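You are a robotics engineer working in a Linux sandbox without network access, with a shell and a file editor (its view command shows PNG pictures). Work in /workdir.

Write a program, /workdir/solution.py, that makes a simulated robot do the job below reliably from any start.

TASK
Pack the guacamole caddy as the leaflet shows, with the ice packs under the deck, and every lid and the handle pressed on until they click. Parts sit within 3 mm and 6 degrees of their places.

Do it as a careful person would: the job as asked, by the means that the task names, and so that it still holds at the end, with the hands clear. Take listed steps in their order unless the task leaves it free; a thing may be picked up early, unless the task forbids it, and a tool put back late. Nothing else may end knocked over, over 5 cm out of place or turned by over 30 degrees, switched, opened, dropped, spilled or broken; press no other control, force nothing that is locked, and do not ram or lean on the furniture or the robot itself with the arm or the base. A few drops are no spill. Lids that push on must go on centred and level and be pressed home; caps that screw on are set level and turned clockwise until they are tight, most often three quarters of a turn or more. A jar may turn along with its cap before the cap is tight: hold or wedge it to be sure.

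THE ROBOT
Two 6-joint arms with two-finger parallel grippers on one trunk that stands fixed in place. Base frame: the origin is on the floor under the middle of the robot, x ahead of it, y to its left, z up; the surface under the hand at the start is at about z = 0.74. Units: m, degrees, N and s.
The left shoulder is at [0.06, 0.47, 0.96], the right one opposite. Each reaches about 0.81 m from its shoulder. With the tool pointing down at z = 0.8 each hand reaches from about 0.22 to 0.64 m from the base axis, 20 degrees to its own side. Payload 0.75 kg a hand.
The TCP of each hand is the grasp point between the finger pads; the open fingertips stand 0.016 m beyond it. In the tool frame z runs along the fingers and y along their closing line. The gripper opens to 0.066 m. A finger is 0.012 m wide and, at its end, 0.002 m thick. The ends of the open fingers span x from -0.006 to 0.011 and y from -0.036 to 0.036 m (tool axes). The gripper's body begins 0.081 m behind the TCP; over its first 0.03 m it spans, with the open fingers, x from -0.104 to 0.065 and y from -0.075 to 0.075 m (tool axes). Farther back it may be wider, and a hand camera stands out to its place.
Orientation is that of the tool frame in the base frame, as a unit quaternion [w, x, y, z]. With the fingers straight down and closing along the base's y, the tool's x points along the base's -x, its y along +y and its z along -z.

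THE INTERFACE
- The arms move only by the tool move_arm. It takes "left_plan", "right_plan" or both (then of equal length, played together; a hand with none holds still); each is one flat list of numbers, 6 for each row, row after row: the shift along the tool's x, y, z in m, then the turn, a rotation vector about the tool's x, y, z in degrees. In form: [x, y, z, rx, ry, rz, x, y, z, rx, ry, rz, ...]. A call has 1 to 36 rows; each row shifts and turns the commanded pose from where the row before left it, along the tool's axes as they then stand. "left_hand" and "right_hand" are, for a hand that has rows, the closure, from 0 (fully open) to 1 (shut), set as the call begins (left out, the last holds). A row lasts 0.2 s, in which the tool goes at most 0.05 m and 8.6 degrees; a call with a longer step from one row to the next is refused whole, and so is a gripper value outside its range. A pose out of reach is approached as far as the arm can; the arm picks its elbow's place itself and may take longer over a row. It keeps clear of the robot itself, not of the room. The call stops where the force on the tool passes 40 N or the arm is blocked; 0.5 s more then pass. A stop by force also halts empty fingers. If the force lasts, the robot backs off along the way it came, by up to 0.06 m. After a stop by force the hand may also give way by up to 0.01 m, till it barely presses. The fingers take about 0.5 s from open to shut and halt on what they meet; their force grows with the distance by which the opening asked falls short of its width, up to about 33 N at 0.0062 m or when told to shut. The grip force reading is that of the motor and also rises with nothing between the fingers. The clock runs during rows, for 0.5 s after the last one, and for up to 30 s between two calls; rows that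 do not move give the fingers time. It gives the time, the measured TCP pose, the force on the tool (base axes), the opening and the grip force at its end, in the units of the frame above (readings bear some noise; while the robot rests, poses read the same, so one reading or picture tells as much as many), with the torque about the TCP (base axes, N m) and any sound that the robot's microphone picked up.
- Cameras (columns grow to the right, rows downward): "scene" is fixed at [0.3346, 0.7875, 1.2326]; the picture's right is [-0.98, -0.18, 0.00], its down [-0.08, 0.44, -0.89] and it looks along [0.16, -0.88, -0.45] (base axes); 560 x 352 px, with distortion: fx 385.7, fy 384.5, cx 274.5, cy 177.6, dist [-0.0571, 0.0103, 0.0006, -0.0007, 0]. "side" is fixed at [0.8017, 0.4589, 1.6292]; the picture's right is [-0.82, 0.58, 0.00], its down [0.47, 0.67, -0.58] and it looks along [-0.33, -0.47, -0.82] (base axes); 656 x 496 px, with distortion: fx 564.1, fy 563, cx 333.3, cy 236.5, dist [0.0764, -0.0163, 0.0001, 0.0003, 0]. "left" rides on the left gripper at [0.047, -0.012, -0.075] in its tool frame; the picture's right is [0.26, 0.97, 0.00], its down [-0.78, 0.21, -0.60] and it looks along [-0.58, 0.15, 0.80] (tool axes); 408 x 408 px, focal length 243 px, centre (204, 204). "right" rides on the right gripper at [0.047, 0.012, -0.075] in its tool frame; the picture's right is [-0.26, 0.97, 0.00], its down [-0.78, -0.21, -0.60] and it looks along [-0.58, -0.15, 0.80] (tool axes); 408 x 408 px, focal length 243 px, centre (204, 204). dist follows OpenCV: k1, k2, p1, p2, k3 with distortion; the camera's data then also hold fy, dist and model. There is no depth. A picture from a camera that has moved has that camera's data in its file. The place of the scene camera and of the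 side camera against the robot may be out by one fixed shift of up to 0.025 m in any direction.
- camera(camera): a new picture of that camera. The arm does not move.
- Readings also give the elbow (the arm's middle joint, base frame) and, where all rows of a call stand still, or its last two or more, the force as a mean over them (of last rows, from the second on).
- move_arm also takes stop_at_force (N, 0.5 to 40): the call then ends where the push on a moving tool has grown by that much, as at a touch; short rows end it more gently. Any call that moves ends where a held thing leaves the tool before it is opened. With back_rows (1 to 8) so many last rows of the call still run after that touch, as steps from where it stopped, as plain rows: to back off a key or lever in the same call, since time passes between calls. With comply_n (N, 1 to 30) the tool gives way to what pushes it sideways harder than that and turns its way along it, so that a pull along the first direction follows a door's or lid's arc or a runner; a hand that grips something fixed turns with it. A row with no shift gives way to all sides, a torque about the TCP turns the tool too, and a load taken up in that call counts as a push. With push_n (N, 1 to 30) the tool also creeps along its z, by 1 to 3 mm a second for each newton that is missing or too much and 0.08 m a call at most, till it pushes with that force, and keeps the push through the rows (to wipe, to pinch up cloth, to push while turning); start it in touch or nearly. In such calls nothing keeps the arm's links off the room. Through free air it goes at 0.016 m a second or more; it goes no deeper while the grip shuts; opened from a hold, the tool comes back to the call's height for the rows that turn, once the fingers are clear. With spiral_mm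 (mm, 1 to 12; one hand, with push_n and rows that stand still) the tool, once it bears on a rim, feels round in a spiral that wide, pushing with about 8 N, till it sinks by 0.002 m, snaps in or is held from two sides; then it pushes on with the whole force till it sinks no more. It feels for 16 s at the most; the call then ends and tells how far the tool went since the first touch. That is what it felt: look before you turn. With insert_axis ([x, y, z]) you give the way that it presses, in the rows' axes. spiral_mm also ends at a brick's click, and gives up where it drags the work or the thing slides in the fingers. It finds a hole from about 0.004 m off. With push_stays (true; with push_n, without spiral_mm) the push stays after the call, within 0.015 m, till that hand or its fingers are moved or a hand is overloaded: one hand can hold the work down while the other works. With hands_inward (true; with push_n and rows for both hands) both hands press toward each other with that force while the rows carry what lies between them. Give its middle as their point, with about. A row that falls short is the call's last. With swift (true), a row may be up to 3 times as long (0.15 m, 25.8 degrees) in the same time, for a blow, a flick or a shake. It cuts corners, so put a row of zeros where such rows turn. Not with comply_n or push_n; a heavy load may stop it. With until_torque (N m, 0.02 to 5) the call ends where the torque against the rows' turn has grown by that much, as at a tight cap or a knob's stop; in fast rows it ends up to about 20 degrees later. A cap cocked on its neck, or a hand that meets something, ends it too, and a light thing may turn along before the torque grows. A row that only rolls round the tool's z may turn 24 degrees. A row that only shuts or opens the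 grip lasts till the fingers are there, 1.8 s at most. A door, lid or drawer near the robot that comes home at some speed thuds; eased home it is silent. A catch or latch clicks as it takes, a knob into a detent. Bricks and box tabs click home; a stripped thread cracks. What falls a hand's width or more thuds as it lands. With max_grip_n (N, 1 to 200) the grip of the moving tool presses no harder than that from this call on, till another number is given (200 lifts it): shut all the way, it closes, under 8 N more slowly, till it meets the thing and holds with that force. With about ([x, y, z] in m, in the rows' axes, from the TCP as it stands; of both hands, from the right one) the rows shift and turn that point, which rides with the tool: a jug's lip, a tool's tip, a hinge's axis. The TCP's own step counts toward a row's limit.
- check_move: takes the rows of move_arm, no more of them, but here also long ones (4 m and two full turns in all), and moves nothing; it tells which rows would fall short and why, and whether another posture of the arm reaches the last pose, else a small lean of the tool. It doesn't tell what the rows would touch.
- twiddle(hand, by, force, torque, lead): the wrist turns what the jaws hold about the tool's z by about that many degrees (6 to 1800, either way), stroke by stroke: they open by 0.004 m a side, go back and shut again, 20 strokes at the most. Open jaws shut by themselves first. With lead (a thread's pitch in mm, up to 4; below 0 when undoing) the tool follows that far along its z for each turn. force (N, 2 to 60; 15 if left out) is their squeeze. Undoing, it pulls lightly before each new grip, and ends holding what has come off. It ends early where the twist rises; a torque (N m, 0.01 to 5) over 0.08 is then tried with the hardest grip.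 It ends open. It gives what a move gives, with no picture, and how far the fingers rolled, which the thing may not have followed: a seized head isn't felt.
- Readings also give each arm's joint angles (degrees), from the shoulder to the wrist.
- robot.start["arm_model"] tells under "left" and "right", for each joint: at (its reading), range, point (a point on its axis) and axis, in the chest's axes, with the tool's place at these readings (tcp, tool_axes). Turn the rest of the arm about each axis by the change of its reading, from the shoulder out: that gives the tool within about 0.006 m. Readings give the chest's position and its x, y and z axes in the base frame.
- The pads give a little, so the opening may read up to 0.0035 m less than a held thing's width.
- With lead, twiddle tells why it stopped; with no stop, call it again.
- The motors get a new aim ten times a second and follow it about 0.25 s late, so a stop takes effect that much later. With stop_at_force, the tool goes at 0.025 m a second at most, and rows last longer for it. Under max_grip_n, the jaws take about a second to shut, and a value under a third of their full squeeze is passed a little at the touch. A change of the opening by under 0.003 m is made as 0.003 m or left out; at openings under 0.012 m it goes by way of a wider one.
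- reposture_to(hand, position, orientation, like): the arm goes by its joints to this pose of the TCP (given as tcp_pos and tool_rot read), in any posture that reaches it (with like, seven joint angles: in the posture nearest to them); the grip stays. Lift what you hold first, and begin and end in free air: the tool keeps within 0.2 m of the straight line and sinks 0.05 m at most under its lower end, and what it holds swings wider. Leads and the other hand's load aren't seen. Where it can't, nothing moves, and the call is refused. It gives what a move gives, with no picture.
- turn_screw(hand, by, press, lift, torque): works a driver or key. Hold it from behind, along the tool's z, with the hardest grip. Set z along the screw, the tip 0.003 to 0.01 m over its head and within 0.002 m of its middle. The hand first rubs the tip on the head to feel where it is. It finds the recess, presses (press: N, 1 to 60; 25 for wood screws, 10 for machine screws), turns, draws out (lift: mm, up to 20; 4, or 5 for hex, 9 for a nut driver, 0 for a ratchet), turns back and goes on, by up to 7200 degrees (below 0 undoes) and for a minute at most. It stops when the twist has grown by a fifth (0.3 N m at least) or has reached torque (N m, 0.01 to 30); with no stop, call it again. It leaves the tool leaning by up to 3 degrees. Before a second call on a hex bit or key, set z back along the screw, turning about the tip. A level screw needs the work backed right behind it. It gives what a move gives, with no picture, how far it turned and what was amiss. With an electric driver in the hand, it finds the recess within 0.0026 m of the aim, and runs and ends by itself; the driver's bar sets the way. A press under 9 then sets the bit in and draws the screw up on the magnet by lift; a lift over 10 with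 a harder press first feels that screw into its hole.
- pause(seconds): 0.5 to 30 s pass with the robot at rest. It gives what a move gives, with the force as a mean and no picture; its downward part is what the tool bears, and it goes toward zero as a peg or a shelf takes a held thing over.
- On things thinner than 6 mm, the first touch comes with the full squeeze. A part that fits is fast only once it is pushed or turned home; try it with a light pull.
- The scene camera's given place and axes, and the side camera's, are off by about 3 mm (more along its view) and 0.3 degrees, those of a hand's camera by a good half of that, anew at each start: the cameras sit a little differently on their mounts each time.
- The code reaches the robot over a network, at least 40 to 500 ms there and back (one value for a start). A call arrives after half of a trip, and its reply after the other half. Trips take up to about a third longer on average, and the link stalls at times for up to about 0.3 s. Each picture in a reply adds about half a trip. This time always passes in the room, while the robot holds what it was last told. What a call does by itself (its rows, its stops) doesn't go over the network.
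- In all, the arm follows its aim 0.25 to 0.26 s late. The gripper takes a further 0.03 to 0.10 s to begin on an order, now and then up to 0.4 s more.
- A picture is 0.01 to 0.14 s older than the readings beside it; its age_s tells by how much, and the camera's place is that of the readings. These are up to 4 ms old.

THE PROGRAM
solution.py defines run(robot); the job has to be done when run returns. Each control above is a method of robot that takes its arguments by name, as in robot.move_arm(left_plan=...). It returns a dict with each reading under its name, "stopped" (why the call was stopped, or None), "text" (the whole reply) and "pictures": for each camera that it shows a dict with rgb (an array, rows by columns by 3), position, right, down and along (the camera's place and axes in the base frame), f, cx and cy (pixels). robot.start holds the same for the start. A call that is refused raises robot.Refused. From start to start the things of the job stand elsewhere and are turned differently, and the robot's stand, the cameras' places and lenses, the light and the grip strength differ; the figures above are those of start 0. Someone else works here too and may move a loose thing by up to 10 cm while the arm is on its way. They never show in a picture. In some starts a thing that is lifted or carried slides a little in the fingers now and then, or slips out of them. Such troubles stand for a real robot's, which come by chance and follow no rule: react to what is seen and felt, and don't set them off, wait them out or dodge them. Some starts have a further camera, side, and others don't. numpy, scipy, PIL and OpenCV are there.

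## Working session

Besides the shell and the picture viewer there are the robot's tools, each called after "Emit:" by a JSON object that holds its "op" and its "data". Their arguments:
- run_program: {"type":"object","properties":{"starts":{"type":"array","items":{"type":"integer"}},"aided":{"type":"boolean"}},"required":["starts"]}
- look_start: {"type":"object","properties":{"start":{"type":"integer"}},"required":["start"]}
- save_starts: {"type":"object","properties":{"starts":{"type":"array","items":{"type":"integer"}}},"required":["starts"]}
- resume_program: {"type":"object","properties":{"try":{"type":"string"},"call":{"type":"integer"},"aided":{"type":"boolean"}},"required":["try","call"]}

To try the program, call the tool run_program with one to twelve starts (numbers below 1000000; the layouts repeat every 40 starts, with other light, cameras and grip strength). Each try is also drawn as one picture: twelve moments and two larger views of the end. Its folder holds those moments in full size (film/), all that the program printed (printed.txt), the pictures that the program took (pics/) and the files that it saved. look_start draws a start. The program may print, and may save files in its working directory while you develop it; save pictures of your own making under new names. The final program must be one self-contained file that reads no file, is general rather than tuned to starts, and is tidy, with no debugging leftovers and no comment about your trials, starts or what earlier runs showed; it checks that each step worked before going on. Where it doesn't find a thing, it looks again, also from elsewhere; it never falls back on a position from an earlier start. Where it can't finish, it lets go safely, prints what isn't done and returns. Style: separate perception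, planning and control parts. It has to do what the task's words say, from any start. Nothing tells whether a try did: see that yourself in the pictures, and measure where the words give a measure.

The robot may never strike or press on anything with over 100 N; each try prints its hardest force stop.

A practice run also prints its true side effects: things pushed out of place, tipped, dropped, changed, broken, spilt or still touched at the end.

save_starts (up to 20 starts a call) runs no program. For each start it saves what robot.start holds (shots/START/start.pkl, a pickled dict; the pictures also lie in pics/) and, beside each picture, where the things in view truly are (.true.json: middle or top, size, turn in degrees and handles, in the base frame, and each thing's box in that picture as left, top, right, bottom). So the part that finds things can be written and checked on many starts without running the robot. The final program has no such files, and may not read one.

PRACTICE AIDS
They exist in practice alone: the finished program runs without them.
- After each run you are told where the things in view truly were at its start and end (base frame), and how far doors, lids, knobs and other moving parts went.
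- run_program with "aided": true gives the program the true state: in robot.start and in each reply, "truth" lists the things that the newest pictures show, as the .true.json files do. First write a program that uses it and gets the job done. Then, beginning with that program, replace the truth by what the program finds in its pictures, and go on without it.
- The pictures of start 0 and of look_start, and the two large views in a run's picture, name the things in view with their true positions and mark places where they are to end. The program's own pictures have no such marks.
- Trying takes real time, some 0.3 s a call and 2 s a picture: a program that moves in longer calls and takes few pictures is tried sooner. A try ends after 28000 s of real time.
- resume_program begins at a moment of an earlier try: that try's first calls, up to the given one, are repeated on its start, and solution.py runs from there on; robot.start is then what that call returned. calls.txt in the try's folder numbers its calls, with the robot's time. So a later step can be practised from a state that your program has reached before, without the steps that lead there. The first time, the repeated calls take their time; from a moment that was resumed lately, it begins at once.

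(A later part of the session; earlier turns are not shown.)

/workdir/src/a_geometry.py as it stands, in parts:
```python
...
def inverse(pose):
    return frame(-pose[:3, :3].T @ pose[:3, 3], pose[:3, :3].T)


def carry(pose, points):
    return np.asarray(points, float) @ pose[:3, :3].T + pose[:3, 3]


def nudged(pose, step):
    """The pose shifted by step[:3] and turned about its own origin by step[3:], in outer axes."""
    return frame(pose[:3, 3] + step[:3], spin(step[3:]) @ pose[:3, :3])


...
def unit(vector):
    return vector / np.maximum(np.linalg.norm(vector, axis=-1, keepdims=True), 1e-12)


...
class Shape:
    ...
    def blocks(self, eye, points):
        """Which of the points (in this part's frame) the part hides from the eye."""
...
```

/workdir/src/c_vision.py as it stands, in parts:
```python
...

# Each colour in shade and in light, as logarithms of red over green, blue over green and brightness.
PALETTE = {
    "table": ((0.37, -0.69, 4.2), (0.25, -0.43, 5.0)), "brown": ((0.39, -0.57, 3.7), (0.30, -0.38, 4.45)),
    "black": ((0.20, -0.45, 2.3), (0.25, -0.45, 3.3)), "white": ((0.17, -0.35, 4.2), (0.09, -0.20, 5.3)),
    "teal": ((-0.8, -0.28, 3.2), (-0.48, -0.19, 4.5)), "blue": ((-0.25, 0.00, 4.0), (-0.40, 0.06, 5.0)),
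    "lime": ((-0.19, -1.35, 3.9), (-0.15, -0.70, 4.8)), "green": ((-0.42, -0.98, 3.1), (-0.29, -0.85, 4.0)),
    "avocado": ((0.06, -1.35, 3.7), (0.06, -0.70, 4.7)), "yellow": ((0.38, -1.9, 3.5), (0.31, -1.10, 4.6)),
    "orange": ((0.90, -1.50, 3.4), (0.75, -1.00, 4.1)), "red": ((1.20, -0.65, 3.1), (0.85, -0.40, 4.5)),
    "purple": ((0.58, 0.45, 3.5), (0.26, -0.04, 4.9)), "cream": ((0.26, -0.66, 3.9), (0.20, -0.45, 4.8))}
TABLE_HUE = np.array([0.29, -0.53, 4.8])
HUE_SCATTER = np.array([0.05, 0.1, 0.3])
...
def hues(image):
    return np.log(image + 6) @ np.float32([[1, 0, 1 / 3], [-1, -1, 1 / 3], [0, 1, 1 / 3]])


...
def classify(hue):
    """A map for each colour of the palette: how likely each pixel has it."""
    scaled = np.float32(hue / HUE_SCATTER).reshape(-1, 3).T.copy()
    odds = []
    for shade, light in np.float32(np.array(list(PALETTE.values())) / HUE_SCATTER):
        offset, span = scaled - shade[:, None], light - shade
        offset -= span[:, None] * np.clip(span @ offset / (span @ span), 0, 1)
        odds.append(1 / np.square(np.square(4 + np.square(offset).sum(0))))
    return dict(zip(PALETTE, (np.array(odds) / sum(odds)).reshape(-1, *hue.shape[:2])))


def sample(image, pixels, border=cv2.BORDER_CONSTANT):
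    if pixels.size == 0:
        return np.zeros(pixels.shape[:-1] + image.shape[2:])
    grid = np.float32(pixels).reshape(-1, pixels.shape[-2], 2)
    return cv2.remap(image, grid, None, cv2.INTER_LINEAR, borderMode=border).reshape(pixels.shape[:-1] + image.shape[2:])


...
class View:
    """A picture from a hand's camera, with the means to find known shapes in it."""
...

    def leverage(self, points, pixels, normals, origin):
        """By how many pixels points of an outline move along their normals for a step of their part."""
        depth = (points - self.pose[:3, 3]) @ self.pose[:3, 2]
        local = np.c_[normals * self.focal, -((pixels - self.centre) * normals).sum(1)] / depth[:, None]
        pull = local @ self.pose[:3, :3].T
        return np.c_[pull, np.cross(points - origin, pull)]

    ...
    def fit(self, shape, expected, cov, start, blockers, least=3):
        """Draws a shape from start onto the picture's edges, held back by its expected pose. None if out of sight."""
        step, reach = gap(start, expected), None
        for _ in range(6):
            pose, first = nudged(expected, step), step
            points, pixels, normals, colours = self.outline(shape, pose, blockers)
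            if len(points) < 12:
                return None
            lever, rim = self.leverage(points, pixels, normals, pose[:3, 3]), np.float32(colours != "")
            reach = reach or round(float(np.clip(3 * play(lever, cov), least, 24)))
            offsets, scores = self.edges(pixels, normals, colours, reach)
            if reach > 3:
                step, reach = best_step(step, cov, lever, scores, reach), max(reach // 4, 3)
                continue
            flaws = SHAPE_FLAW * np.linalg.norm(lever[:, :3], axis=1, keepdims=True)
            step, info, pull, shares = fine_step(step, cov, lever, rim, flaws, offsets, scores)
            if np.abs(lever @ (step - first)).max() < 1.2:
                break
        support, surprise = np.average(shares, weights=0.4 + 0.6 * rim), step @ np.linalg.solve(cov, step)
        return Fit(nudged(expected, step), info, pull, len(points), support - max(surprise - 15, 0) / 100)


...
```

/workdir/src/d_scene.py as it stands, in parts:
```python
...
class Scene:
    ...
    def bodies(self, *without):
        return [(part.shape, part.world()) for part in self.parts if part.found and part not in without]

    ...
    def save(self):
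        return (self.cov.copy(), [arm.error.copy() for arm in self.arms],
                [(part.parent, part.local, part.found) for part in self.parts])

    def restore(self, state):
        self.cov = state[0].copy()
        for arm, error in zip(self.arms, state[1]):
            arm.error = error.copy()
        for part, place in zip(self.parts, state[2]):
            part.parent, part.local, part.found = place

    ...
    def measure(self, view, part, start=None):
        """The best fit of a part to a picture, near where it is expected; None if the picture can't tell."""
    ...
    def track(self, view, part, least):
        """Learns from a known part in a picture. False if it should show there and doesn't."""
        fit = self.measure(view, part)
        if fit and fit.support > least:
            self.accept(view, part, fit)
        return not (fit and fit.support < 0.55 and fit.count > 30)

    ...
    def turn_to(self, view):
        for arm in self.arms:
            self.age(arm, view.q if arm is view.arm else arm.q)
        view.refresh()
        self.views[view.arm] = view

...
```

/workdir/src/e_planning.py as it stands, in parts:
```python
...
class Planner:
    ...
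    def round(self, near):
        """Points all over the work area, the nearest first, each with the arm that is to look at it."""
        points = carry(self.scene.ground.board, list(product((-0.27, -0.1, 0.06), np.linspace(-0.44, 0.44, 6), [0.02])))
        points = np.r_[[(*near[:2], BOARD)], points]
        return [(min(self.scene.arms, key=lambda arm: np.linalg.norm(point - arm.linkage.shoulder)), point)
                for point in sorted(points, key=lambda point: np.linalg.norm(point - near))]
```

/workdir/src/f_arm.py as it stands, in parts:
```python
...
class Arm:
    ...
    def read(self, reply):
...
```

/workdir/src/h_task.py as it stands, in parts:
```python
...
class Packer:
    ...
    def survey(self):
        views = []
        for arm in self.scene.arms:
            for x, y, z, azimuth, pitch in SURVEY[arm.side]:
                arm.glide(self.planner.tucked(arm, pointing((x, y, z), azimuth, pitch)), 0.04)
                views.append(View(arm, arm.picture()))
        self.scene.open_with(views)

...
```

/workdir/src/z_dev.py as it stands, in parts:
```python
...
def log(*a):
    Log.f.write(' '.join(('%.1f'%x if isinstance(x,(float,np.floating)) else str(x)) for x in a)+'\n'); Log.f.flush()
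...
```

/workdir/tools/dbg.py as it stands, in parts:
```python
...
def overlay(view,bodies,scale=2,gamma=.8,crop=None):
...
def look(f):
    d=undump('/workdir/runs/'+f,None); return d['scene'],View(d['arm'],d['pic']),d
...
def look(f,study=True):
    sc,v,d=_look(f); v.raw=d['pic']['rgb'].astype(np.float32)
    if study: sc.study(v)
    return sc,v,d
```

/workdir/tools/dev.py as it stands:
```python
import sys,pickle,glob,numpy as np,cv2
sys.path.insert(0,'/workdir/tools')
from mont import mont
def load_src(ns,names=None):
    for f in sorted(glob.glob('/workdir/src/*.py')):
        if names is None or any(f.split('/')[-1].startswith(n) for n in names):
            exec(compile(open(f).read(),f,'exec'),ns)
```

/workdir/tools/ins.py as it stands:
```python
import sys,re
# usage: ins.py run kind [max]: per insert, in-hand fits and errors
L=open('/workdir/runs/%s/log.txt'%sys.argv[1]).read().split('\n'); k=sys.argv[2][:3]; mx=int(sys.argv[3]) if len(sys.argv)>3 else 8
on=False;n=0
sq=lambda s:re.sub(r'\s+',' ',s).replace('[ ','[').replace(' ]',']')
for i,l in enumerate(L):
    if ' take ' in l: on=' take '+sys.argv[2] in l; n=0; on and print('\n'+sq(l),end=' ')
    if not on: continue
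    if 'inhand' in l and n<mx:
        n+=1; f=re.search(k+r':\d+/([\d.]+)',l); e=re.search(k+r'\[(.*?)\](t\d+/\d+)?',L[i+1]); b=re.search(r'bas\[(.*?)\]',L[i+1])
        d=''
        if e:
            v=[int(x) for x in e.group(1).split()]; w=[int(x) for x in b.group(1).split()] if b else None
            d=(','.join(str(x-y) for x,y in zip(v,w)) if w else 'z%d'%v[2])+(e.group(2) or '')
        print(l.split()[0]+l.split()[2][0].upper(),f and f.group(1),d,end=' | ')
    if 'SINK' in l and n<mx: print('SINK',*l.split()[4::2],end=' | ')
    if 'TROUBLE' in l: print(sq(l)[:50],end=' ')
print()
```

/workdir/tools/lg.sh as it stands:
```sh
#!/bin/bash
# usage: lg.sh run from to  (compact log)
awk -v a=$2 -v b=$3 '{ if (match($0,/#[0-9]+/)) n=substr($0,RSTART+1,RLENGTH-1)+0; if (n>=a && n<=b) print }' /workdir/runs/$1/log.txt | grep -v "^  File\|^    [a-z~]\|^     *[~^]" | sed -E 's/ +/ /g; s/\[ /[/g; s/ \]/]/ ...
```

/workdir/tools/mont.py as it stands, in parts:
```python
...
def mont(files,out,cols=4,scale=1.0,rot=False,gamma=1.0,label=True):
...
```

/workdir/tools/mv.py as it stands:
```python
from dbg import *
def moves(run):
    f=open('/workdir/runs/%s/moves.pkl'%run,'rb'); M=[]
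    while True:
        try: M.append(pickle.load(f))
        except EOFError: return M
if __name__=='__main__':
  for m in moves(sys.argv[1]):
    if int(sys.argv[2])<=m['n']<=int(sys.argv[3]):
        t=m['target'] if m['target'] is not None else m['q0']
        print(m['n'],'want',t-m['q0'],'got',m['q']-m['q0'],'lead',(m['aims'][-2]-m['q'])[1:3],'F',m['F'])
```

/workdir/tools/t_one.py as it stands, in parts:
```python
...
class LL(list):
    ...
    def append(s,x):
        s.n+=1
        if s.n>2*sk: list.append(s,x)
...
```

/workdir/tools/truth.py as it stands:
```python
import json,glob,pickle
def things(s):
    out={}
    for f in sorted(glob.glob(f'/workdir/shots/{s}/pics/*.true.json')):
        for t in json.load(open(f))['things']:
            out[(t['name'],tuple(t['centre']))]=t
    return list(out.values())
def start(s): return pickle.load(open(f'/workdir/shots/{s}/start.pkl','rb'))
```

View /workdir/view/a.png

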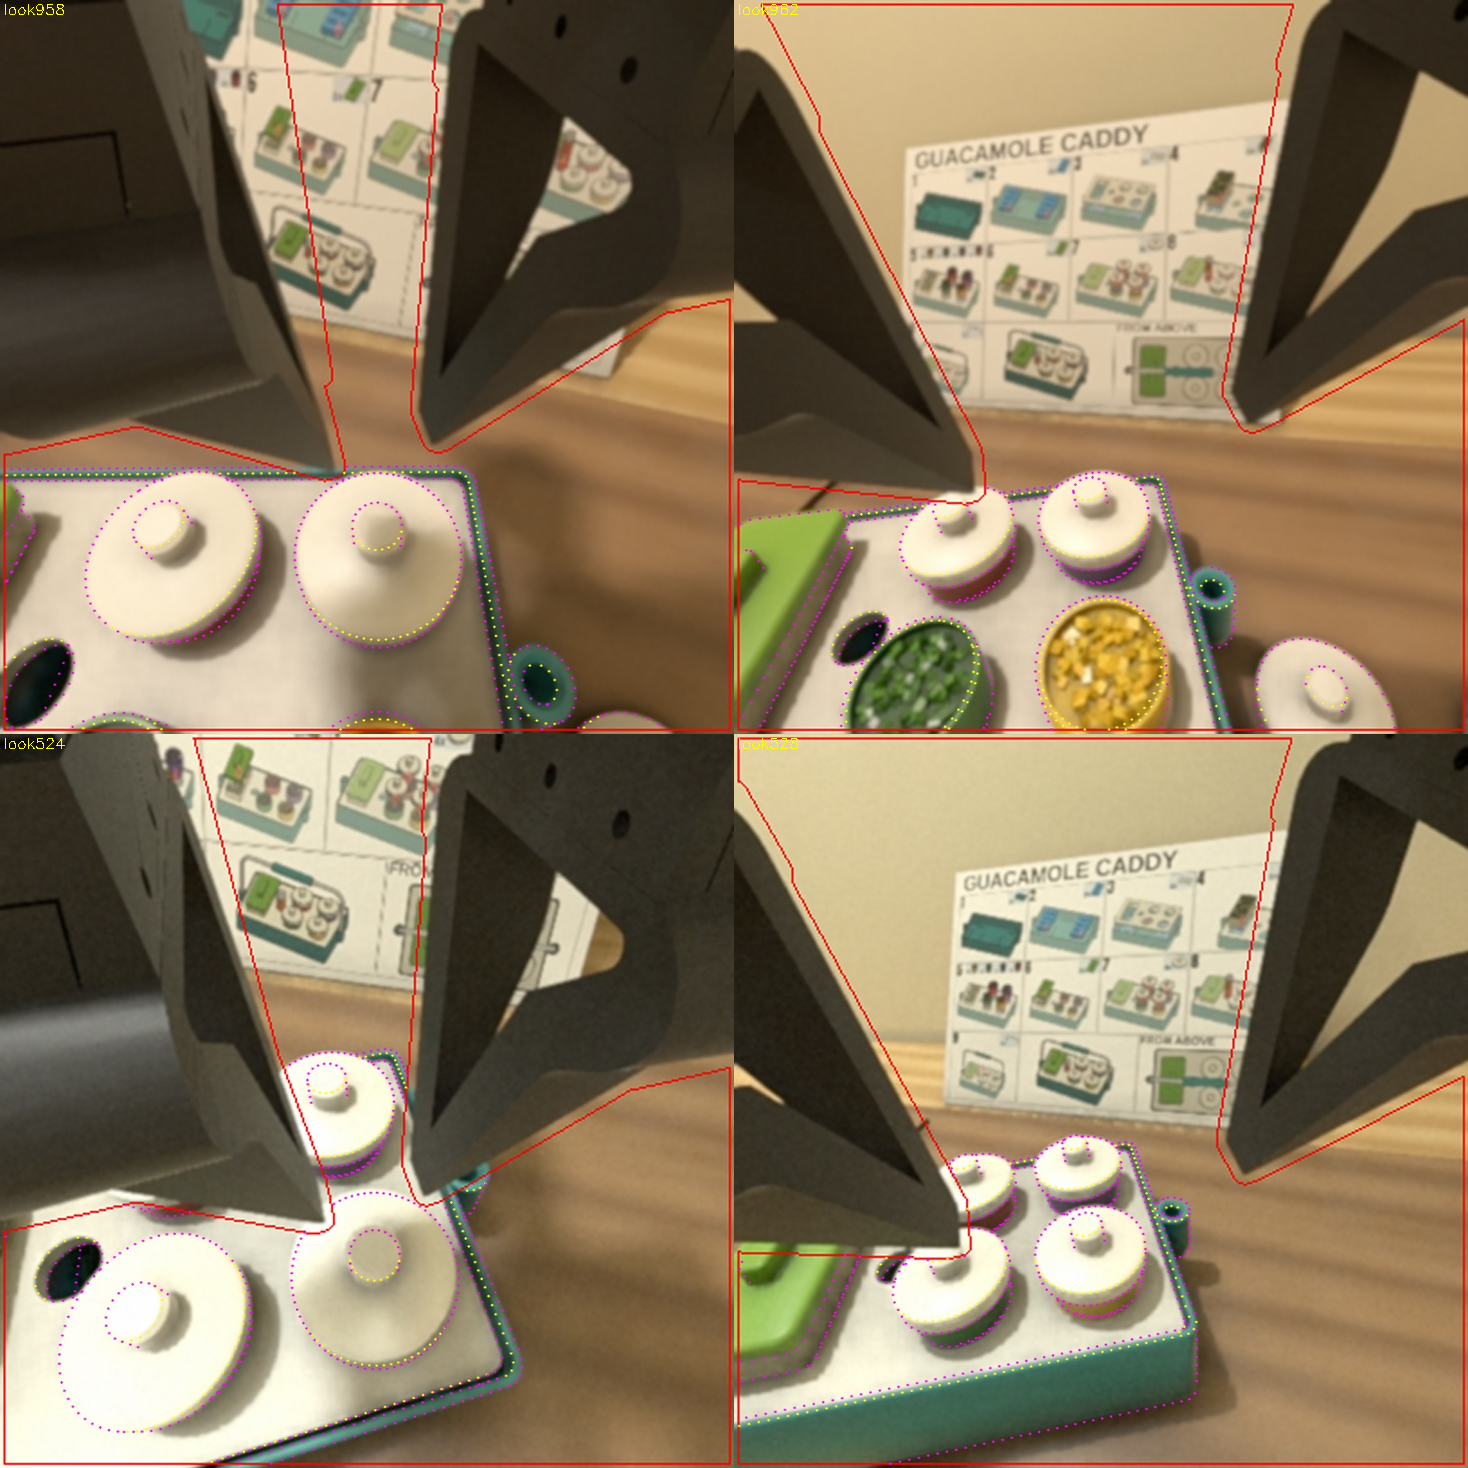

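```bash
cd /workdir && tools/lg.sh 020_start5 96 103 150 | grep -v "trim\|lookout\|doubt"; echo; tools/lg.sh 020_start5 612 628 150 | grep -v "lookout\|doubt"; python tools/ins.py 020_start4 deck 30
```

```text
 #96 look left bas:121/0.79 dec:234/0.93 ice:66/0.96 ice:110/0.96 pur:25/0.83
 err dec[-2 2 0] ice[-1 1 0] ice[-3 2 1]t11/11 pur[2 2 0]
 #97 follow moved [-2.3 -2.6 -42.8] err [-1.4 -1.2 -0.7 -0.1 0.1 -0.2] F [0.1 0.1 0.5] w 66.1
 #98 look left bas:44/0.77 dec:214/0.90 ice:66/0.95 ice:148/0.96
 err dec[-2 2 0] ice[-2 1 0] ice[-2 1 1]t11/11
 #99 follow moved [0.2 0.6 -17.6] err [-0.4 -0.4 0.1 0.2 0 -0.2] F [-1.1 0.3 0.3] w 66.1
 #100 jaws 0 moved [1. -0.4 0.3] err [1. -0.4 0.3 -0.2 -0.2 -0.2] F [-1. 0.6 2.5] w 54.2
 !call 101 move_arm stopped in row 9 (left hand): the held thing left the tool; the commanded pose is now the measured one ['stopped in row 9 (left ha
 #101 follow moved [0.4 -0.1 46.2] err [0.4 -0.1 1.2 -0.4 -0.2 0.1] F [-0.5 -0.3 -2.1] w 0.0
#102 TROUBLE the ice left the fingers
== call 102 t 264.6 packed 0 cpu 48.0
#102 t265 fill seat[541.1 -155.3 756.]
#102 t265 seek ice
#102 t265 take ice left(0, 0)/h90/p0/c2.2
 #103 jaws 0.066 moved [-0.2 0.2 -0.2] err [-0.2 0.2 -0.2 0.1 -0.1 -0.2] F [0.4 -0.1 -0.4] w 66.1
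 #103 t272 travel left [496.3 212.4 836.2]/az-48/p0

 #612 jaws 0.03 moved [0.3 0 0.1] err [0.3 0 0.1 0 -0.1 0] F [2.2 2.5 1.6] w 29.7
 #613 follow moved [1.8 0.4 68.1] err [1.8 0.4 3.1 0.2 -0.4 0.1] F [1.9 1.6 -0.5] w 29.7
#613 t1210 verify right shaker seat[507.2 -52.9 756.7]
 #614 look right bas:138/0.82 dec:54/0.83 tub:30/0.94 cov:103/0.77 red:21/0.75 pur:14/0.83 lid:38/0.83 lid:24/0.85 lid:122/0.68 sha:49/0.87
 err bas[-1 0 1] dec[0 0 1] tub[1 2 1] cov[0 1 1] red[-1 0 0] pur[1 0 0]t1/0 lid[0 1 0] lid[0 0 0] sha[0 0 2]t2/0
SEATED shaker [1.2 0.2 0.8] tilt 2.1 yaw -0.2
== call 614 t 1210.3 packed 14 cpu 118.0
#614 t1210 fill seat[516.5 -81.1 780.4]
#614 t1210 seek handle
#614 t1210 take handle right(0, 0)/h90/p20/c3.3
 #614 t1210 travel left [280 380 1020]/az-0/p0
 #615 follow moved [-96.9 358.9 109.1] err [-0.3 0.2 0.6 0.1 -0.1 0] F [-0.4 -0.2 -2.2] w 65.8
 #616 jaws 0.044 moved [-0.4 -0.4 1.8] err [-0.4 -0.4 1.8 -0.1 0.1 0] F [-1.8 -0.5 -1.2] w 43.7
 #616 t1216 travel right [595.9 -455.7 967.5]/az1/p20
 #617 follow moved [83.6 -403.4 46.5] err [-0.3 -0.2 1.1 0.1 0.2 -0.1] F [-3.4 -0.1 0] w 43.7
 #618 look right han:108/0.91
 err han[2 0 0]
 #619 follow moved [-0.3 0 -43.6] err [-0.1 -0.4 0 -0.1 -0.1 0.3] F [-3.3 -0.6 -0.3] w 43.7
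 #620 look right han:163/0.89
 err han[2 0 -1]
 #621 follow moved [-1.1 0.6 -30.2] err [-0.4 0 0.1 0.1 -0.1 0.3] F [-1. -1.1 0.2] w 43.7
 #622 jaws 0 moved [-0.1 0.2 -0.2] err [-0.1 0.2 -0.2 0 0 0] F [-0.2 -1. 0] w 20.6
 #623 follow moved [0 0.2 43.2] err [0 0.2 -1.8 0.2 0 -0.3] F [0.6 0.1 -1.6] w 20.6
 #624 look right han:113/0.83 inhand[1.1 -1.5 0.1 0.2 0.1 0]
 err han[1 0 0]t0/1
#624 t1231 insert seat[516.5 -81.1 780.4]
 #624 t1231 travel right [513.4 -79. 982.7]/az108/p20
 !call 625 move_arm stopped in row 5 (right hand): the held thing left the tool; the commanded pose is now the measured one ['stopped in row 5 (right 
 #625 follow moved [1. -0.1 60.5] err [82.2 -376.7 15.7 -0.3 -0.2 -107.2] F [4.6 0.8 2.1] w 0.0
#626 TROUBLE the handle left the fingers
== call 626 t 1234.7 packed 14 cpu 118.9
#626 t1235 fill seat[516.5 -81.1 780.4]
#626 t1235 seek handle
#626 t1235 visit right handle 
 #627 follow moved [0.8 -1.3 29.1] err [0.8 -1.3 9.1 -0.2 -1.5 0] F [4.8 0.3 2.3] w 0.0
 #628 jaws 0.066 moved [0.1 0.2 -1.6] err [0.1 0.2 -1.6 0.1 0.1 0] F [4.8 1. 3.2] w 65.8
 #628 t1239 travel right [489.9 -460.9 924.8]/az1/p25

#257 t476 take deck left(-36, 32)/h0/p5/c5.6 #267L 0.85 z1 | #269L 0.86 -2,-4,-1 | SINK 0.4 1.4 0.4 | 
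#275 t512 take deck right(0, -16)/h90/p15/c8.0 #285R 0.83 z0 | #287R 0.93 0,-1,0t1/1 | #290L 0.91 0,-1,0t1/1 | #296R 0.94 z1 | #298L 0.94 -1,-1,-1 | SINK 0.5 4.7 13.5 | #307R 0.94 0,1,-1 | #308L 0.93 0,1,0 | #313R 0.93 0,0,0t1/1 | #318R 0.94 z0t1/1 | #322R 0.94 z0 | #327R 0.93 z0t1/1 | #328L 0.93 0,-1,-1t1/1 | SINK 0.9 2.5 7.7 | #340R 0.81 z0t3/4 | #341L 0.94 -1,0,0t3/4 | #346R 0.94 z1t1/1 | #347L 0.94 -1,0,-1t1/1 | SINK 0.4 1.9 15.9 | #351R 0.94 z0t1/1 | #353L 0.94 -1,0,-1t1/1 | #358R 0.93 z0t1/1 | #360R 0.94 z0t1/1 | #361L 0.93 -1,0,-1t0/1 | #363 TROUBLE the deck left the fingers #415 TROUBLE the deck is nowhere to be seen #465 TROUBLE the deck is nowhere to be seen #515 TROUBLE the deck is nowhere to be seen 
```

View /workdir/runs/020_start5/film.png

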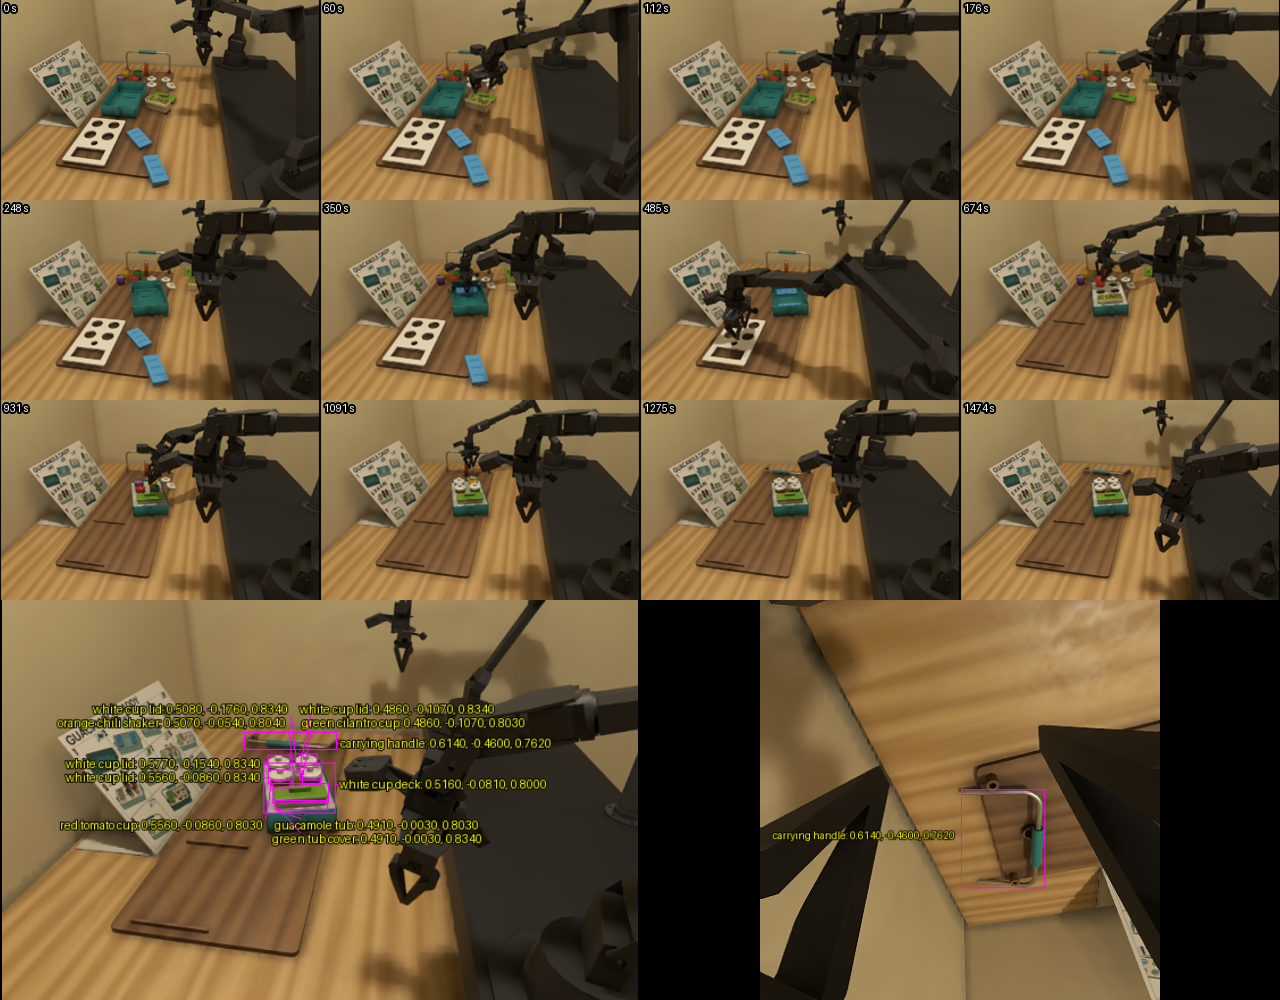

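```bash
cd /workdir && tools/lg.sh 020_start4 299 304 150 | grep -v "lookout\|doubt"; tools/lg.sh 020_start4 346 349 150 | grep -v "lookout\|doubt"; tools/lg.sh 020_start4 361 363 150 | grep -v "lookout\|doubt"; echo; head -3 runs/020_start8/log.txt; tools/lg.sh 020_start8 95 113 170 | grep "look\|err b\|err [a-z]\|recover\|draw"
```

```text
 #299 trim moved [1.4 1. -1.6] err [1.8 1.3 4.5 0.4 -0.3 -0.2] F [-3. -1.3 -2.6] w 24.8
 #300 trim moved [0.7 0.8 -1.3] err [2.5 2.2 4.8 0.8 -0.5 0] F [3.8 3.1 -0.5] w 24.8
 #301 trim moved [0.8 0.4 -0.1] err [3.3 2.6 5.9 0.7 -0.3 -0.3] F [-3.3 -1.3 1.4] w 24.8
 #301 SINK deck from 0.5 to 4.7 left 13.5
 #302 follow moved [-2.3 -1.3 1.8] err [0.8 1.1 -1.8 0.1 0 -0.4] F [2.5 2.3 -2.7] w 24.8
 #302 t566 align base 0.017
 #303 trim moved [0 -0.2 2.7] err [0.9 1. 0.9 0.1 -0.1 -0.2] F [-2.9 -0.5 -4.] w 24.8
 #304 trim moved [0.1 0.2 0.3] err [1. 1.2 1.3 0.3 -0.1 0] F [4.4 3.1 -1.3] w 24.8
 #346 look right dec:339/0.94 inhand[0 0 0 0.1 0.1 -0.1]
 err dec[-2 9 1]t1/1
 #347 look left bas:211/0.81 dec:352/0.94 ice:22/0.95 lid:37/0.82 lid:34/0.88 lid:25/0.82 inhand[0 0 0 0 0 0]
 err bas[-1 9 1] dec[-2 9 0]t1/1 ice[-3 8 0] lid[0 7 0]t1/0 lid[3 9 0] lid[2 7 0]
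 #348 trim moved [1.7 0.2 0.1] err [1.7 0.3 6.2 0 -0.4 -0.1] F [-5. -3.4 -2.2] w 24.8
 #348 SINK deck from 0.4 to 1.9 left 15.9
 #349 follow moved [-0.1 1.1 5.6] err [0.8 0.1 4.5 0 -0.2 -0.1] F [-7.6 -5.6 -1.7] w 24.8
 #349 t631 align base 0.017
 #361 look left bas:196/0.82 dec:345/0.93 ice:21/0.96 gre:14/0.83 lid:32/0.81 lid:36/0.84 lid:20/0.74 inhand[0 0 0 0 0 0]
 err bas[-1 9 1] dec[-2 9 0]t0/1 ice[-3 8 0] gre[3 10 0] lid[0 7 0]t1/0 lid[3 9 0] lid[2 7 0]
 !call 362 move_arm stopped in row 5 (right hand): the held thing left the tool; the commanded pose is now the measured one ['stopped in row 5 (right 
 #362 trim moved [-0.2 -1.7 -6.5] err [0.2 -1.6 -0.5 0 -0.1 -0.1] F [-1.7 -0.5 -0.6] w 0.0
#363 TROUBLE the deck left the fingers
== call 363 t 648.9 packed 2 cpu 80.6
#363 t649 fill seat[515.4 -71. 796.1]
#363 t649 seek deck
#363 t649 visit right deck 
 #363 t649 travel left [280 380 1020]/az-0/p0

== call 0 t 0 packed 0 cpu 1.1
    #1 follow  moved [-21.2 -14.8  -0.9] err [-0.7 -0.7 -3.5 -0.1 -0.3  0. ] F [-1.2  2.3 -2.1] w 66.1
    #3 follow  moved [171.1   2.4 -44.9] err [ 0.1  1.4  1.2  0.2  0.3 -0.1] F [-1.9  1.4  0.3] w 66.1
 #99 look right cov:111/0.91 lid:25/0.77 lid:36/0.89
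 err cov[9 4 0] lid[9 5 0] lid[11 5 0]t3/0
#99 t242 draw base right(-78.5, -80)/h90/p15/c9.7 [516.9 -71.7 752.]/az20/p0
 #102 look right bas:312/0.66 dec:148/0.83
 err dec[3 9 0]
 recover base bas:316/0.66 bas:319/0.80 True [2.4 2.6 -2.5 1.9 -2.2 0.5]
 #104 look right bas:335/0.66 dec:99/0.85
 err dec[3 9 0]
 recover base bas:329/0.64 bas:334/0.68 bas:326/0.68 False [0 0 0 0 0 0]
 #108 look right dec:36/0.41 pur:14/0.93 dec:35/0.47 bas:409/0.82
 err bas[6 8 1] pur[11 9 0]
#108 t260 draw base right(-78.5, -80)/h90/p15/c9.7 [516.3 -71.9 752.]/az20/p0
 #111 look right bas:313/0.78 dec:145/0.77
 err bas[7 8 0]t1/0 dec[3 9 0]
 #113 look right bas:332/0.70 dec:114/0.82
 err dec[3 9 0]
 recover base bas:331/0.70 bas:331/0.71 bas:328/0.72 False [0 0 0 0 0 0]
```

View /workdir/runs/020_start8/survey.jpg

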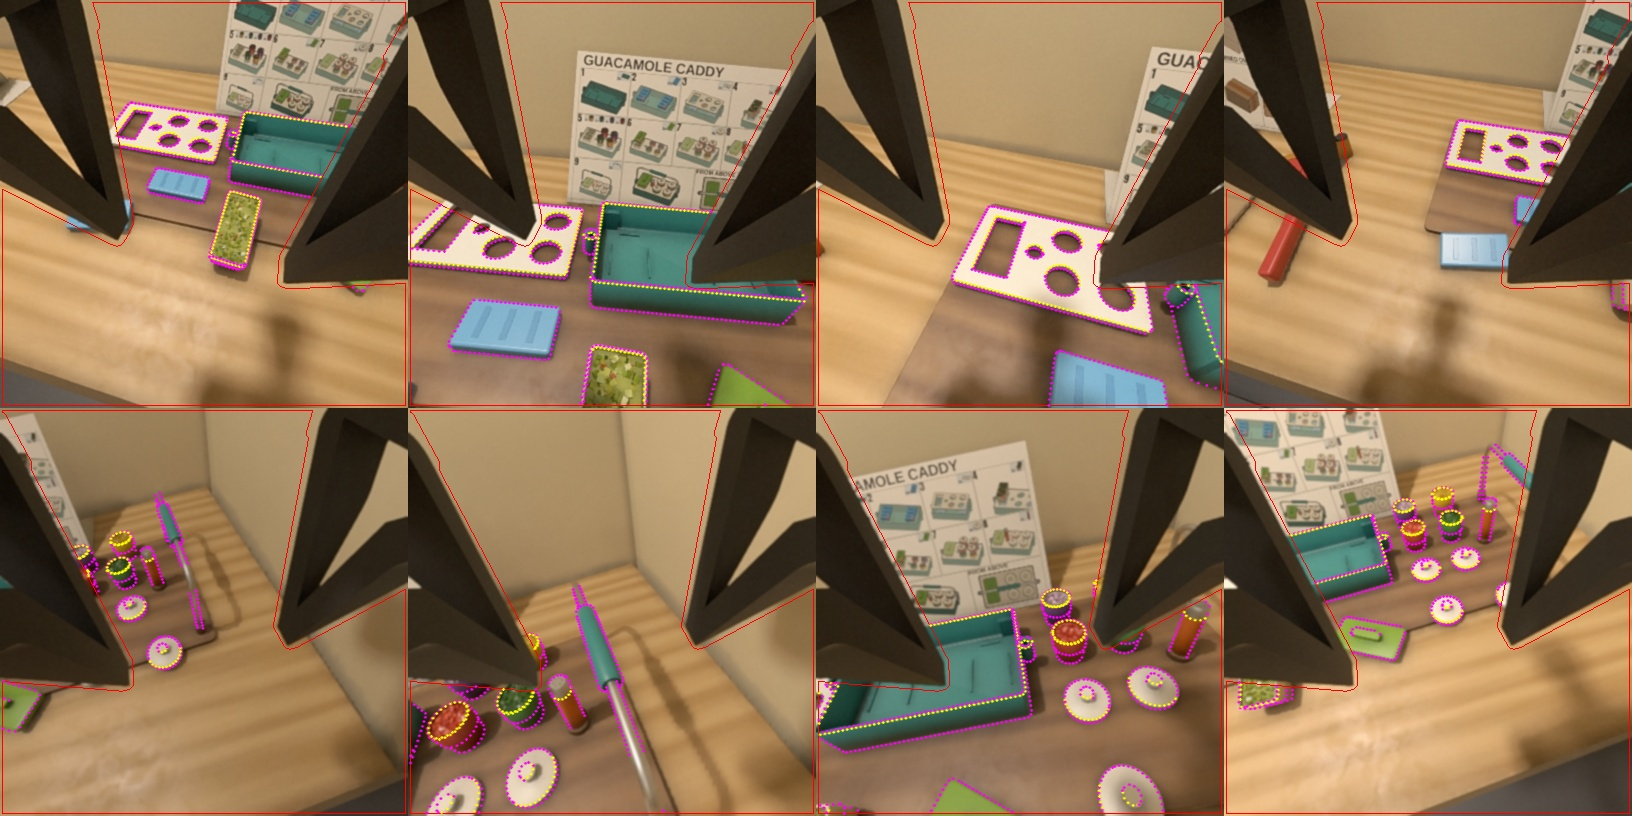

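```bash
cd /workdir/tools && cat t_survey.py | head -40; cat > x.py <<'E'
from dbg import *
sc,v,d=look('020_start8/look104.pkl',False)
a=overlay(v,sc.bodies())
S=pickle.load(open('/workdir/runs/020_start8/survey.pkl','rb')); L=sc.arms[0]
p=S['pics'][3]['pic']; w=View(L,p); print(L.cast, sc.arms[1].cast)
h=hues(cv2.GaussianBlur(w.image,(0,0),.7))-L.cast
print(h[::-1,::-1][250,245],p['rgb'][::-1,::-1][250,245],{k:round(float(c[::-1,::-1][250,245]),2) for k,c in w.chance.items() if c[::-1,::-1][250,245]>.05})
b=cv2.resize(np.uint8(np.dstack([w.chance['blue'],w.chance['teal'],w.chance['white']])*255)[::-1,::-1],None,fx=2,fy=2)
mont([a,b],'/workdir/view/a.png',2,.9)
E
python x.py
```

```text
from dbg import *
import truth as T
def run(s,show=False,verbose=False):
    f=f'010_start{s}/log.pkl' if s.isdigit() else s+'/survey.pkl'; L=pickle.load(open('/workdir/runs/'+f,'rb')); s=int(f.split('start')[1].split('/')[0])%40
    A={k:Arm(Fake(L['start']),k) for k in('left','right')}; sc=Scene(list(A.values())); V=[]; sc.arms[0].peer,sc.arms[1].peer=sc.arms[::-1]
    t0=time.time(); AG=[]; ag0=Scene.agreement
    sc.agreement=lambda v:(AG.append(ag0(sc,v)),AG[-1])[1]
    for p in L['pics']:
        a=A[p['side']]; a.q=a.linkage.solve(camera_pose(p['pic'])@inverse(a.mount)); a.width=p['width']
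        if a.cast is None: a.cast=colour_cast(p['pic'])
        V.append(View(a,p['pic']))
    if verbose:
        f0=View.fit
        def fit(self,shape,*k,**kw):
            r=f0(self,shape,*k,**kw); print(' ',V.index(self),[n for n,x in SHAPES.items() if x is shape][0],r and '%d %.2f'%r[3:],end=';'); return r
        View.fit=fit
    sc.open_with(V); dt=time.time()-t0
    ts=T.things(s); dk=[t for t in ts if 'deck' in t['name']][0]['centre']
    ts=[t for t in ts if kind_of(t) not in(None,'base','board')]+[dict(name='caddy',centre=[dk[0]-.03,dk[1]-.295,.7805],tilt=0,yaw=-90)]
    P=[];Q=[];N=[]
    for p in sc.parts:
        if not p.found: continue
        c=carry(p.world(),Z*p.shape.high[2]/2); t=min((t for t in ts if kind_of(t)==p.kind),key=lambda t:np.linalg.norm(c-t['centre'])); P.append(c);Q.append(t['centre']);N.append((p,t))
    P,Q=np.array(P),np.array(Q); d=P-Q; m=np.median(d,0); ok=np.linalg.norm(d-m,axis=1)<.02
    cp,cq=P[ok].mean(0),Q[ok].mean(0); a_,b_=P[ok]-cp,Q[ok]-cq; th=np.degrees(np.arctan2((b_[:,0]*a_[:,1]-b_[:,1]*a_[:,0]).sum(),(a_[:,:2]*b_[:,:2]).sum()))
    e=(P-cp-(Q-cq)@turn(Z,th).T)*1000; e[:,2]=d[:,2]*1000
    bad=[f'{p.kind}{x.round(1)}t{tilt_of(p.world()):.0f}/{t["tilt"]}' for (p,t),x in zip(N,e) if np.abs(x).max()>2 or abs(tilt_of(p.world())-t['tilt'])>4]
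    be=(sc.ground.board[:2,3]-cp[:2]-((np.array([dk[0]-.06,dk[1]-.295,0])-cq)@turn(Z,th).T)[:2])*1000
    print(f'{s}: {dt:.0f}s off{((cp-cq)*1000)[:2].round(0)} {th:.1f} med {np.median(np.abs(e),0)} board{be.round(0)} ag{np.reshape(AG,(3,-1)).sum(1).round()}','MISSING',[p.kind for p in sc.parts if not p.found],*bad,flush=True)
    if show:
        for v in V: v.refresh()
        mont([overlay(v,sc.bodies()+[(SHAPES['board'],sc.ground.board)],1) for v in V],'/workdir/view/a.png',4)
    return sc,V
if __name__=='__main__':
    S=[a.split('runs/')[-1].rstrip('/') for a in sys.argv[1:]] or list(map(str,[0,2,3,5,7,9,11,14,18,21,28,33]))
    for s in S: run(s,len(S)==1,len(S)==1)
[-0.02  0.1   0.18] [-0.02  0.11 -0.  ]
[-0.08 -0.04  5.16] [184 205 216] {'white': 0.81, 'blue': 0.12}
```

View /workdir/view/a.png

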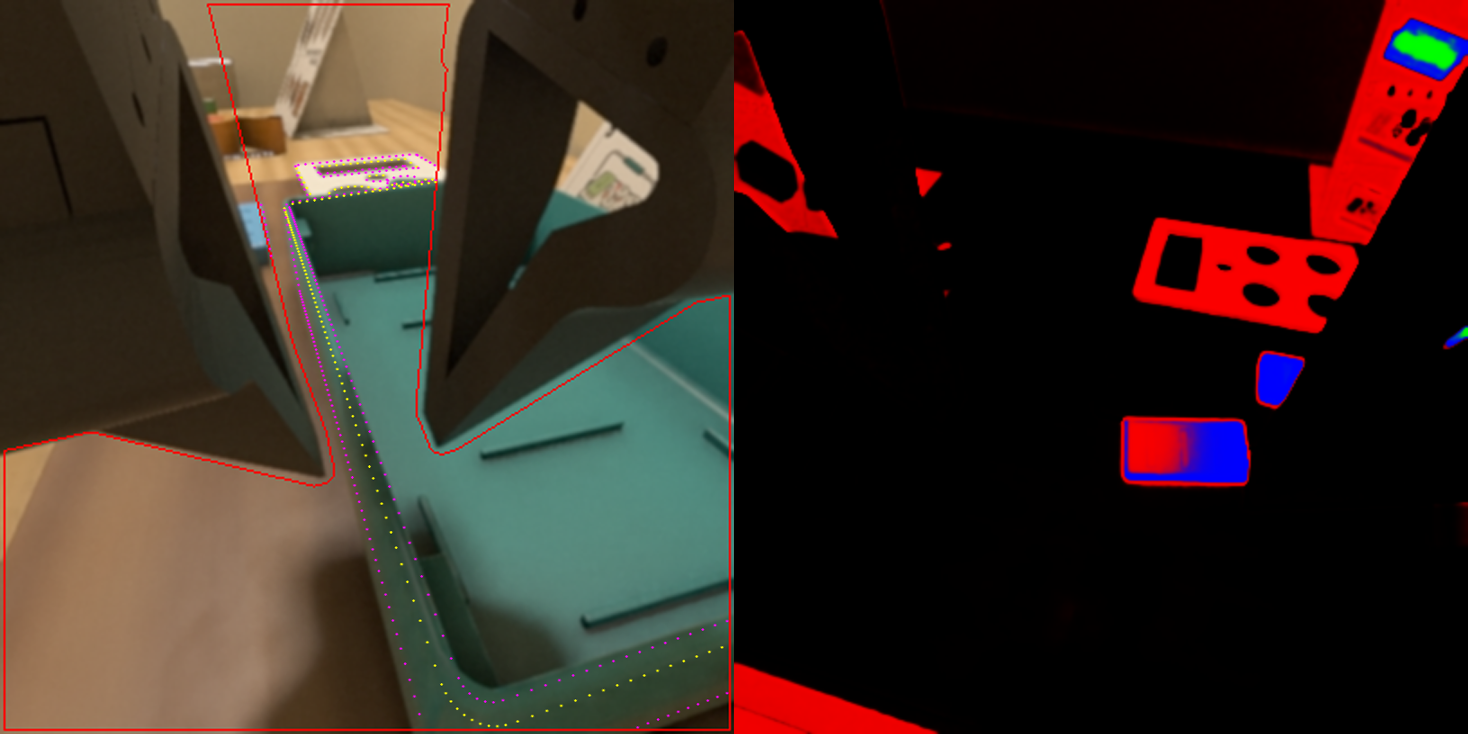

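```bash
cd /workdir
cat > tools/sup.py <<'E'
import sys,re,glob,numpy as np,collections
S=collections.defaultdict(list)
for f in glob.glob('/workdir/runs/%s_*/log.txt'%sys.argv[1]):
    for l in open(f):
        if ' look ' in l:
            for k,n,s in re.findall(r'(\w+):(\d+)/(-?[\d.]+)',l): S[k,int(n)>60].append(float(s))
for k in sorted(S):
    if k[1]: print(k[0],len(S[k]),np.percentile(S[k],[1,5,20,50,80]).round(2),'small',np.percentile(S[k[0],False] or [0],[5,20,50]).round(2))
E
python tools/sup.py 020
```

```text
bas 867 [0.32 0.69 0.77 0.81 0.85] small [0.46 0.71 0.77]
cov 184 [0.3  0.74 0.85 0.9  0.91] small [0.71 0.79 0.85]
dec 526 [0.44 0.78 0.85 0.91 0.94] small [0.67 0.83 0.88]
gre 128 [0.13 0.72 0.81 0.84 0.87] small [0.62 0.71 0.8 ]
han 130 [0.43 0.78 0.83 0.86 0.9 ] small [0.7  0.79 0.84]
ice 305 [0.58 0.82 0.9  0.92 0.95] small [0.23 0.69 0.85]
lid 561 [0.65 0.68 0.72 0.78 0.82] small [0.65 0.76 0.83]
pur 148 [0.1  0.42 0.62 0.85 0.89] small [0.55 0.74 0.86]
red 144 [0.74 0.79 0.84 0.88 0.9 ] small [0.68 0.76 0.82]
sha 30 [0.8  0.81 0.83 0.84 0.91] small [0.72 0.82 0.88]
tub 185 [0.76 0.79 0.85 0.9  0.93] small [0.59 0.74 0.85]
yel 140 [0.65 0.79 0.83 0.87 0.89] small [0.64 0.78 0.84]
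```

```bash
cd /workdir && cp -r src /tmp/src_020 && python - <<'E'
import re
p='src/c_vision.py'; s=open(p).read()
s=s.replace('''# Each colour in shade and in light, as logarithms of red over green, blue over green and brightness.''','''# Each colour from shade to light, as logarithms of red over green, blue over green and brightness.''')
s=s.replace('''"blue": ((-0.25, 0.00, 4.0), (-0.40, 0.06, 5.0)),
''','''"cream": ((0.26, -0.66, 3.9), (0.20, -0.45, 4.8)),
''').replace('''    "purple": ((0.58, 0.45, 3.5), (0.26, -0.04, 4.9)), "cream": ((0.26, -0.66, 3.9), (0.20, -0.45, 4.8))}''','''    "purple": ((0.58, 0.45, 3.5), (0.26, -0.04, 4.9)),
    "blue": ((-0.25, 0.00, 4.0), (-0.40, 0.06, 5.0), (-0.07, -0.05, 5.2))}''')
old=s[s.index("    odds = []\n    for shade"):s.index("def sample(")]
new='''
    def odds(shade, light):
        offset, span = scaled - shade[:, None], light - shade
        offset -= span[:, None] * np.clip(span @ offset / (span @ span), 0, 1)
        return 1 / np.square(np.square(4 + np.square(offset).sum(0)))

    tones = [np.float32(tone / HUE_SCATTER) for tone in PALETTE.values()]
    maps = np.array([np.max(list(map(odds, tone, tone[1:])), 0) for tone in tones])
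    return dict(zip(PALETTE, (maps / maps.sum(0)).reshape(-1, *hue.shape[:2])))


'''
s=s.replace(old,new)
s=s.replace('''    def leverage(self''','''    def blending(self, shape, pose, pixels, normals, blockers):
        """How far each point of an outline is excused from showing: its colour should and does go on beyond it."""
        colour, eye = shape.lofts[0].colour, self.pose[:3, 3]
        rays = unit((pixels + 3 * normals - self.centre) / self.focal @ self.pose[:3, :2].T + self.pose[:3, 2])
        backed = np.any([other.blocks(carry(inverse(place), eye), carry(inverse(place), eye + rays))
                         for other, place in [(shape, pose), *blockers] if other.lofts[0].colour == colour], 0)
        return backed * np.minimum(*(sample(self.chance[colour], pixels + k * normals) for k in (-3, 3)))

    def leverage(self''')
s=s.replace('''        support, surprise = np.average(shares''','''        shares = np.maximum(shares, 0.8 * self.blending(shape, pose, pixels, normals, blockers))
        support, surprise = np.average(shares''')
open(p,'w').write(s)
E
cat > tools/t_sup.py <<'E'
from dbg import *
import glob,collections
rng=np.random.default_rng(1); F=sorted(glob.glob('/workdir/runs/020_start[235678]/look*.pkl')); F=[F[i] for i in rng.permutation(len(F))[:int(sys.argv[1])]]
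S=collections.defaultdict(list); b0=View.blending
for f in F:
    sc,v,d=look(f.split('runs/')[1],False); sc.turn_to(v)
    for p in sc.parts:
        if not p.found: continue
        r=[]
        for off in(0,1):
            st=sc.save()
            if off: a=rng.uniform(0,6.3); p.local=nudged(p.local,np.r_[np.cos(a),np.sin(a),0,0,0,0]*rng.uniform(.012,.04))
            for bl in(lambda *a:0,b0):
                View.blending=bl; fit=sc.measure(v,p); r.append(fit.support if fit and fit.count>40 else np.nan)
            sc.restore(st)
        S[p.kind].append(r)
        if r[0]>.7: sc.track(v,p,.7)
for k in S:
    a=np.array(S[k]); print('%7s'%k,np.isfinite(a[:,0]).sum(),'good',np.nanpercentile(a[:,0],[3,15,50]),np.nanpercentile(a[:,1],[3,15,50]),'bad',np.nanpercentile(a[:,2],[50,85,97]),np.nanpercentile(a[:,3],[50,85,97]))
E
cd tools && time python t_sup.py 150 2>&1 | grep -v Warn
```

```text
   base 99 good [0.7  0.78 0.83] [0.7  0.78 0.83] bad [0.36 0.55 0.69] [0.39 0.59 0.71]
   deck 74 good [0.74 0.84 0.91] [0.74 0.85 0.91] bad [0.24 0.36 0.53] [0.27 0.41 0.58]
    ice 29 good [0.86 0.91 0.94] [0.86 0.91 0.94] bad [0.32 0.63 0.83] [0.32 0.63 0.83]
    tub 31 good [0.78 0.84 0.91] [0.78 0.84 0.91] bad [0.48 0.63 0.8 ] [0.5  0.64 0.8 ]
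  cover 27 good [0.56 0.82 0.9 ] [0.63 0.86 0.91] bad [0.3  0.48 0.61] [0.33 0.49 0.64]
    red 24 good [0.8  0.84 0.89] [0.82 0.86 0.89] bad [0.39 0.49 0.54] [0.43 0.53 0.59]
 purple 21 good [0.68 0.84 0.86] [0.68 0.86 0.88] bad [0.39 0.47 0.53] [0.42 0.5  0.57]
  green 17 good [0.51 0.8  0.86] [0.51 0.81 0.86] bad [0.32 0.47 0.5 ] [0.32 0.48 0.54]
 yellow 25 good [0.53 0.84 0.87] [0.53 0.86 0.88] bad [0.35 0.46 0.52] [0.4  0.5  0.56]
    lid 93 good [0.68 0.73 0.79] [0.72 0.79 0.84] bad [0.23 0.31 0.4 ] [0.41 0.58 0.7 ]
 shaker 12 good [0.83 0.86 0.91] [0.82 0.84 0.91] bad [0.38 0.44 0.66] [0.38 0.44 0.66]
 handle 20 good [0.65 0.83 0.86] [0.66 0.83 0.86] bad [0.34 0.53 0.71] [0.4  0.54 0.71]
real	1m17.608s
user	2m20.739s
sys	0m0.801s
```

```bash
cd /workdir && python - <<'E'
p='src/c_vision.py'; s=open(p).read()
a=s.index("    def blending(self"); b=s.index("    def leverage(self"); s=s[:a]+s[b:]
s=s.replace("        shares = np.maximum(shares, 0.8 * self.blending(shape, pose, pixels, normals, blockers))\n","")
open(p,'w').write(s)
E
tools/lg.sh 020_start1 104 125 130 | grep -A1 look | grep -v "^--"; tools/lg.sh 020_start1 457 472 130 | grep -A1 " look " | grep -v "^--"; cd runs/020_start1; python ../../tools/mont.py look124.jpg look471.jpg -c 2 -s 0.9
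```

```text
 #106 look right ice:133/0.95 ice:12/0.83 inhand[1. 0.1 -0.2 0.4 -0.4 0.2]
 err ice[3 -1 0] ice[4 0 0]
 #108 look right bas:162/0.79 ice:132/0.93 red:12/0.80 lid:12/0.80 inhand[0.1 -0.1 -0.4 -0.1 -0.4 -0.2]
 err bas[3 -1 1] ice[3 -2 0]t1/1 red[3 -1 0] lid[3 -1 0]
 #114 look right bas:96/0.78 ice:133/0.90 inhand[0 0.1 -0.1 0 0 0.1]
 err bas[4 -1 1] ice[2 -1 0]t0/1
 #119 look right bas:96/0.80 ice:132/0.91 inhand[0 0 0 0 0 0]
 err bas[4 -1 1] ice[2 -1 1]t1/1
 #124 look right bas:100/0.77 ice:132/0.91 inhand[0 0 0 0 0 0]
 err bas[4 -1 1] ice[2 -1 0]
 #459 look right ice:135/0.91 inhand[-0.7 0.4 1.5 -0.2 0.7 0.1]
 err ice[3 3 -1]t1/0
 #461 look right bas:164/0.83 dec:42/0.80 ice:135/0.89 inhand[-0.2 0 -0.4 0.1 0.3 -0.1]
 err bas[3 -1 1] dec[3 0 -1] ice[6 0 0]t0/1
 #467 look right bas:91/0.85 dec:16/0.90 ice:132/0.43 inhand[0 0 0 0 0 0]
 err bas[3 -1 1] dec[3 0 -1]
 #471 look right bas:97/0.82 dec:15/0.87 ice:135/0.80 inhand[-0.1 -0.1 0.1 0 0 0.1]
 err bas[3 0 1] dec[3 0 -1] ice[7 1 0]t0/2
```

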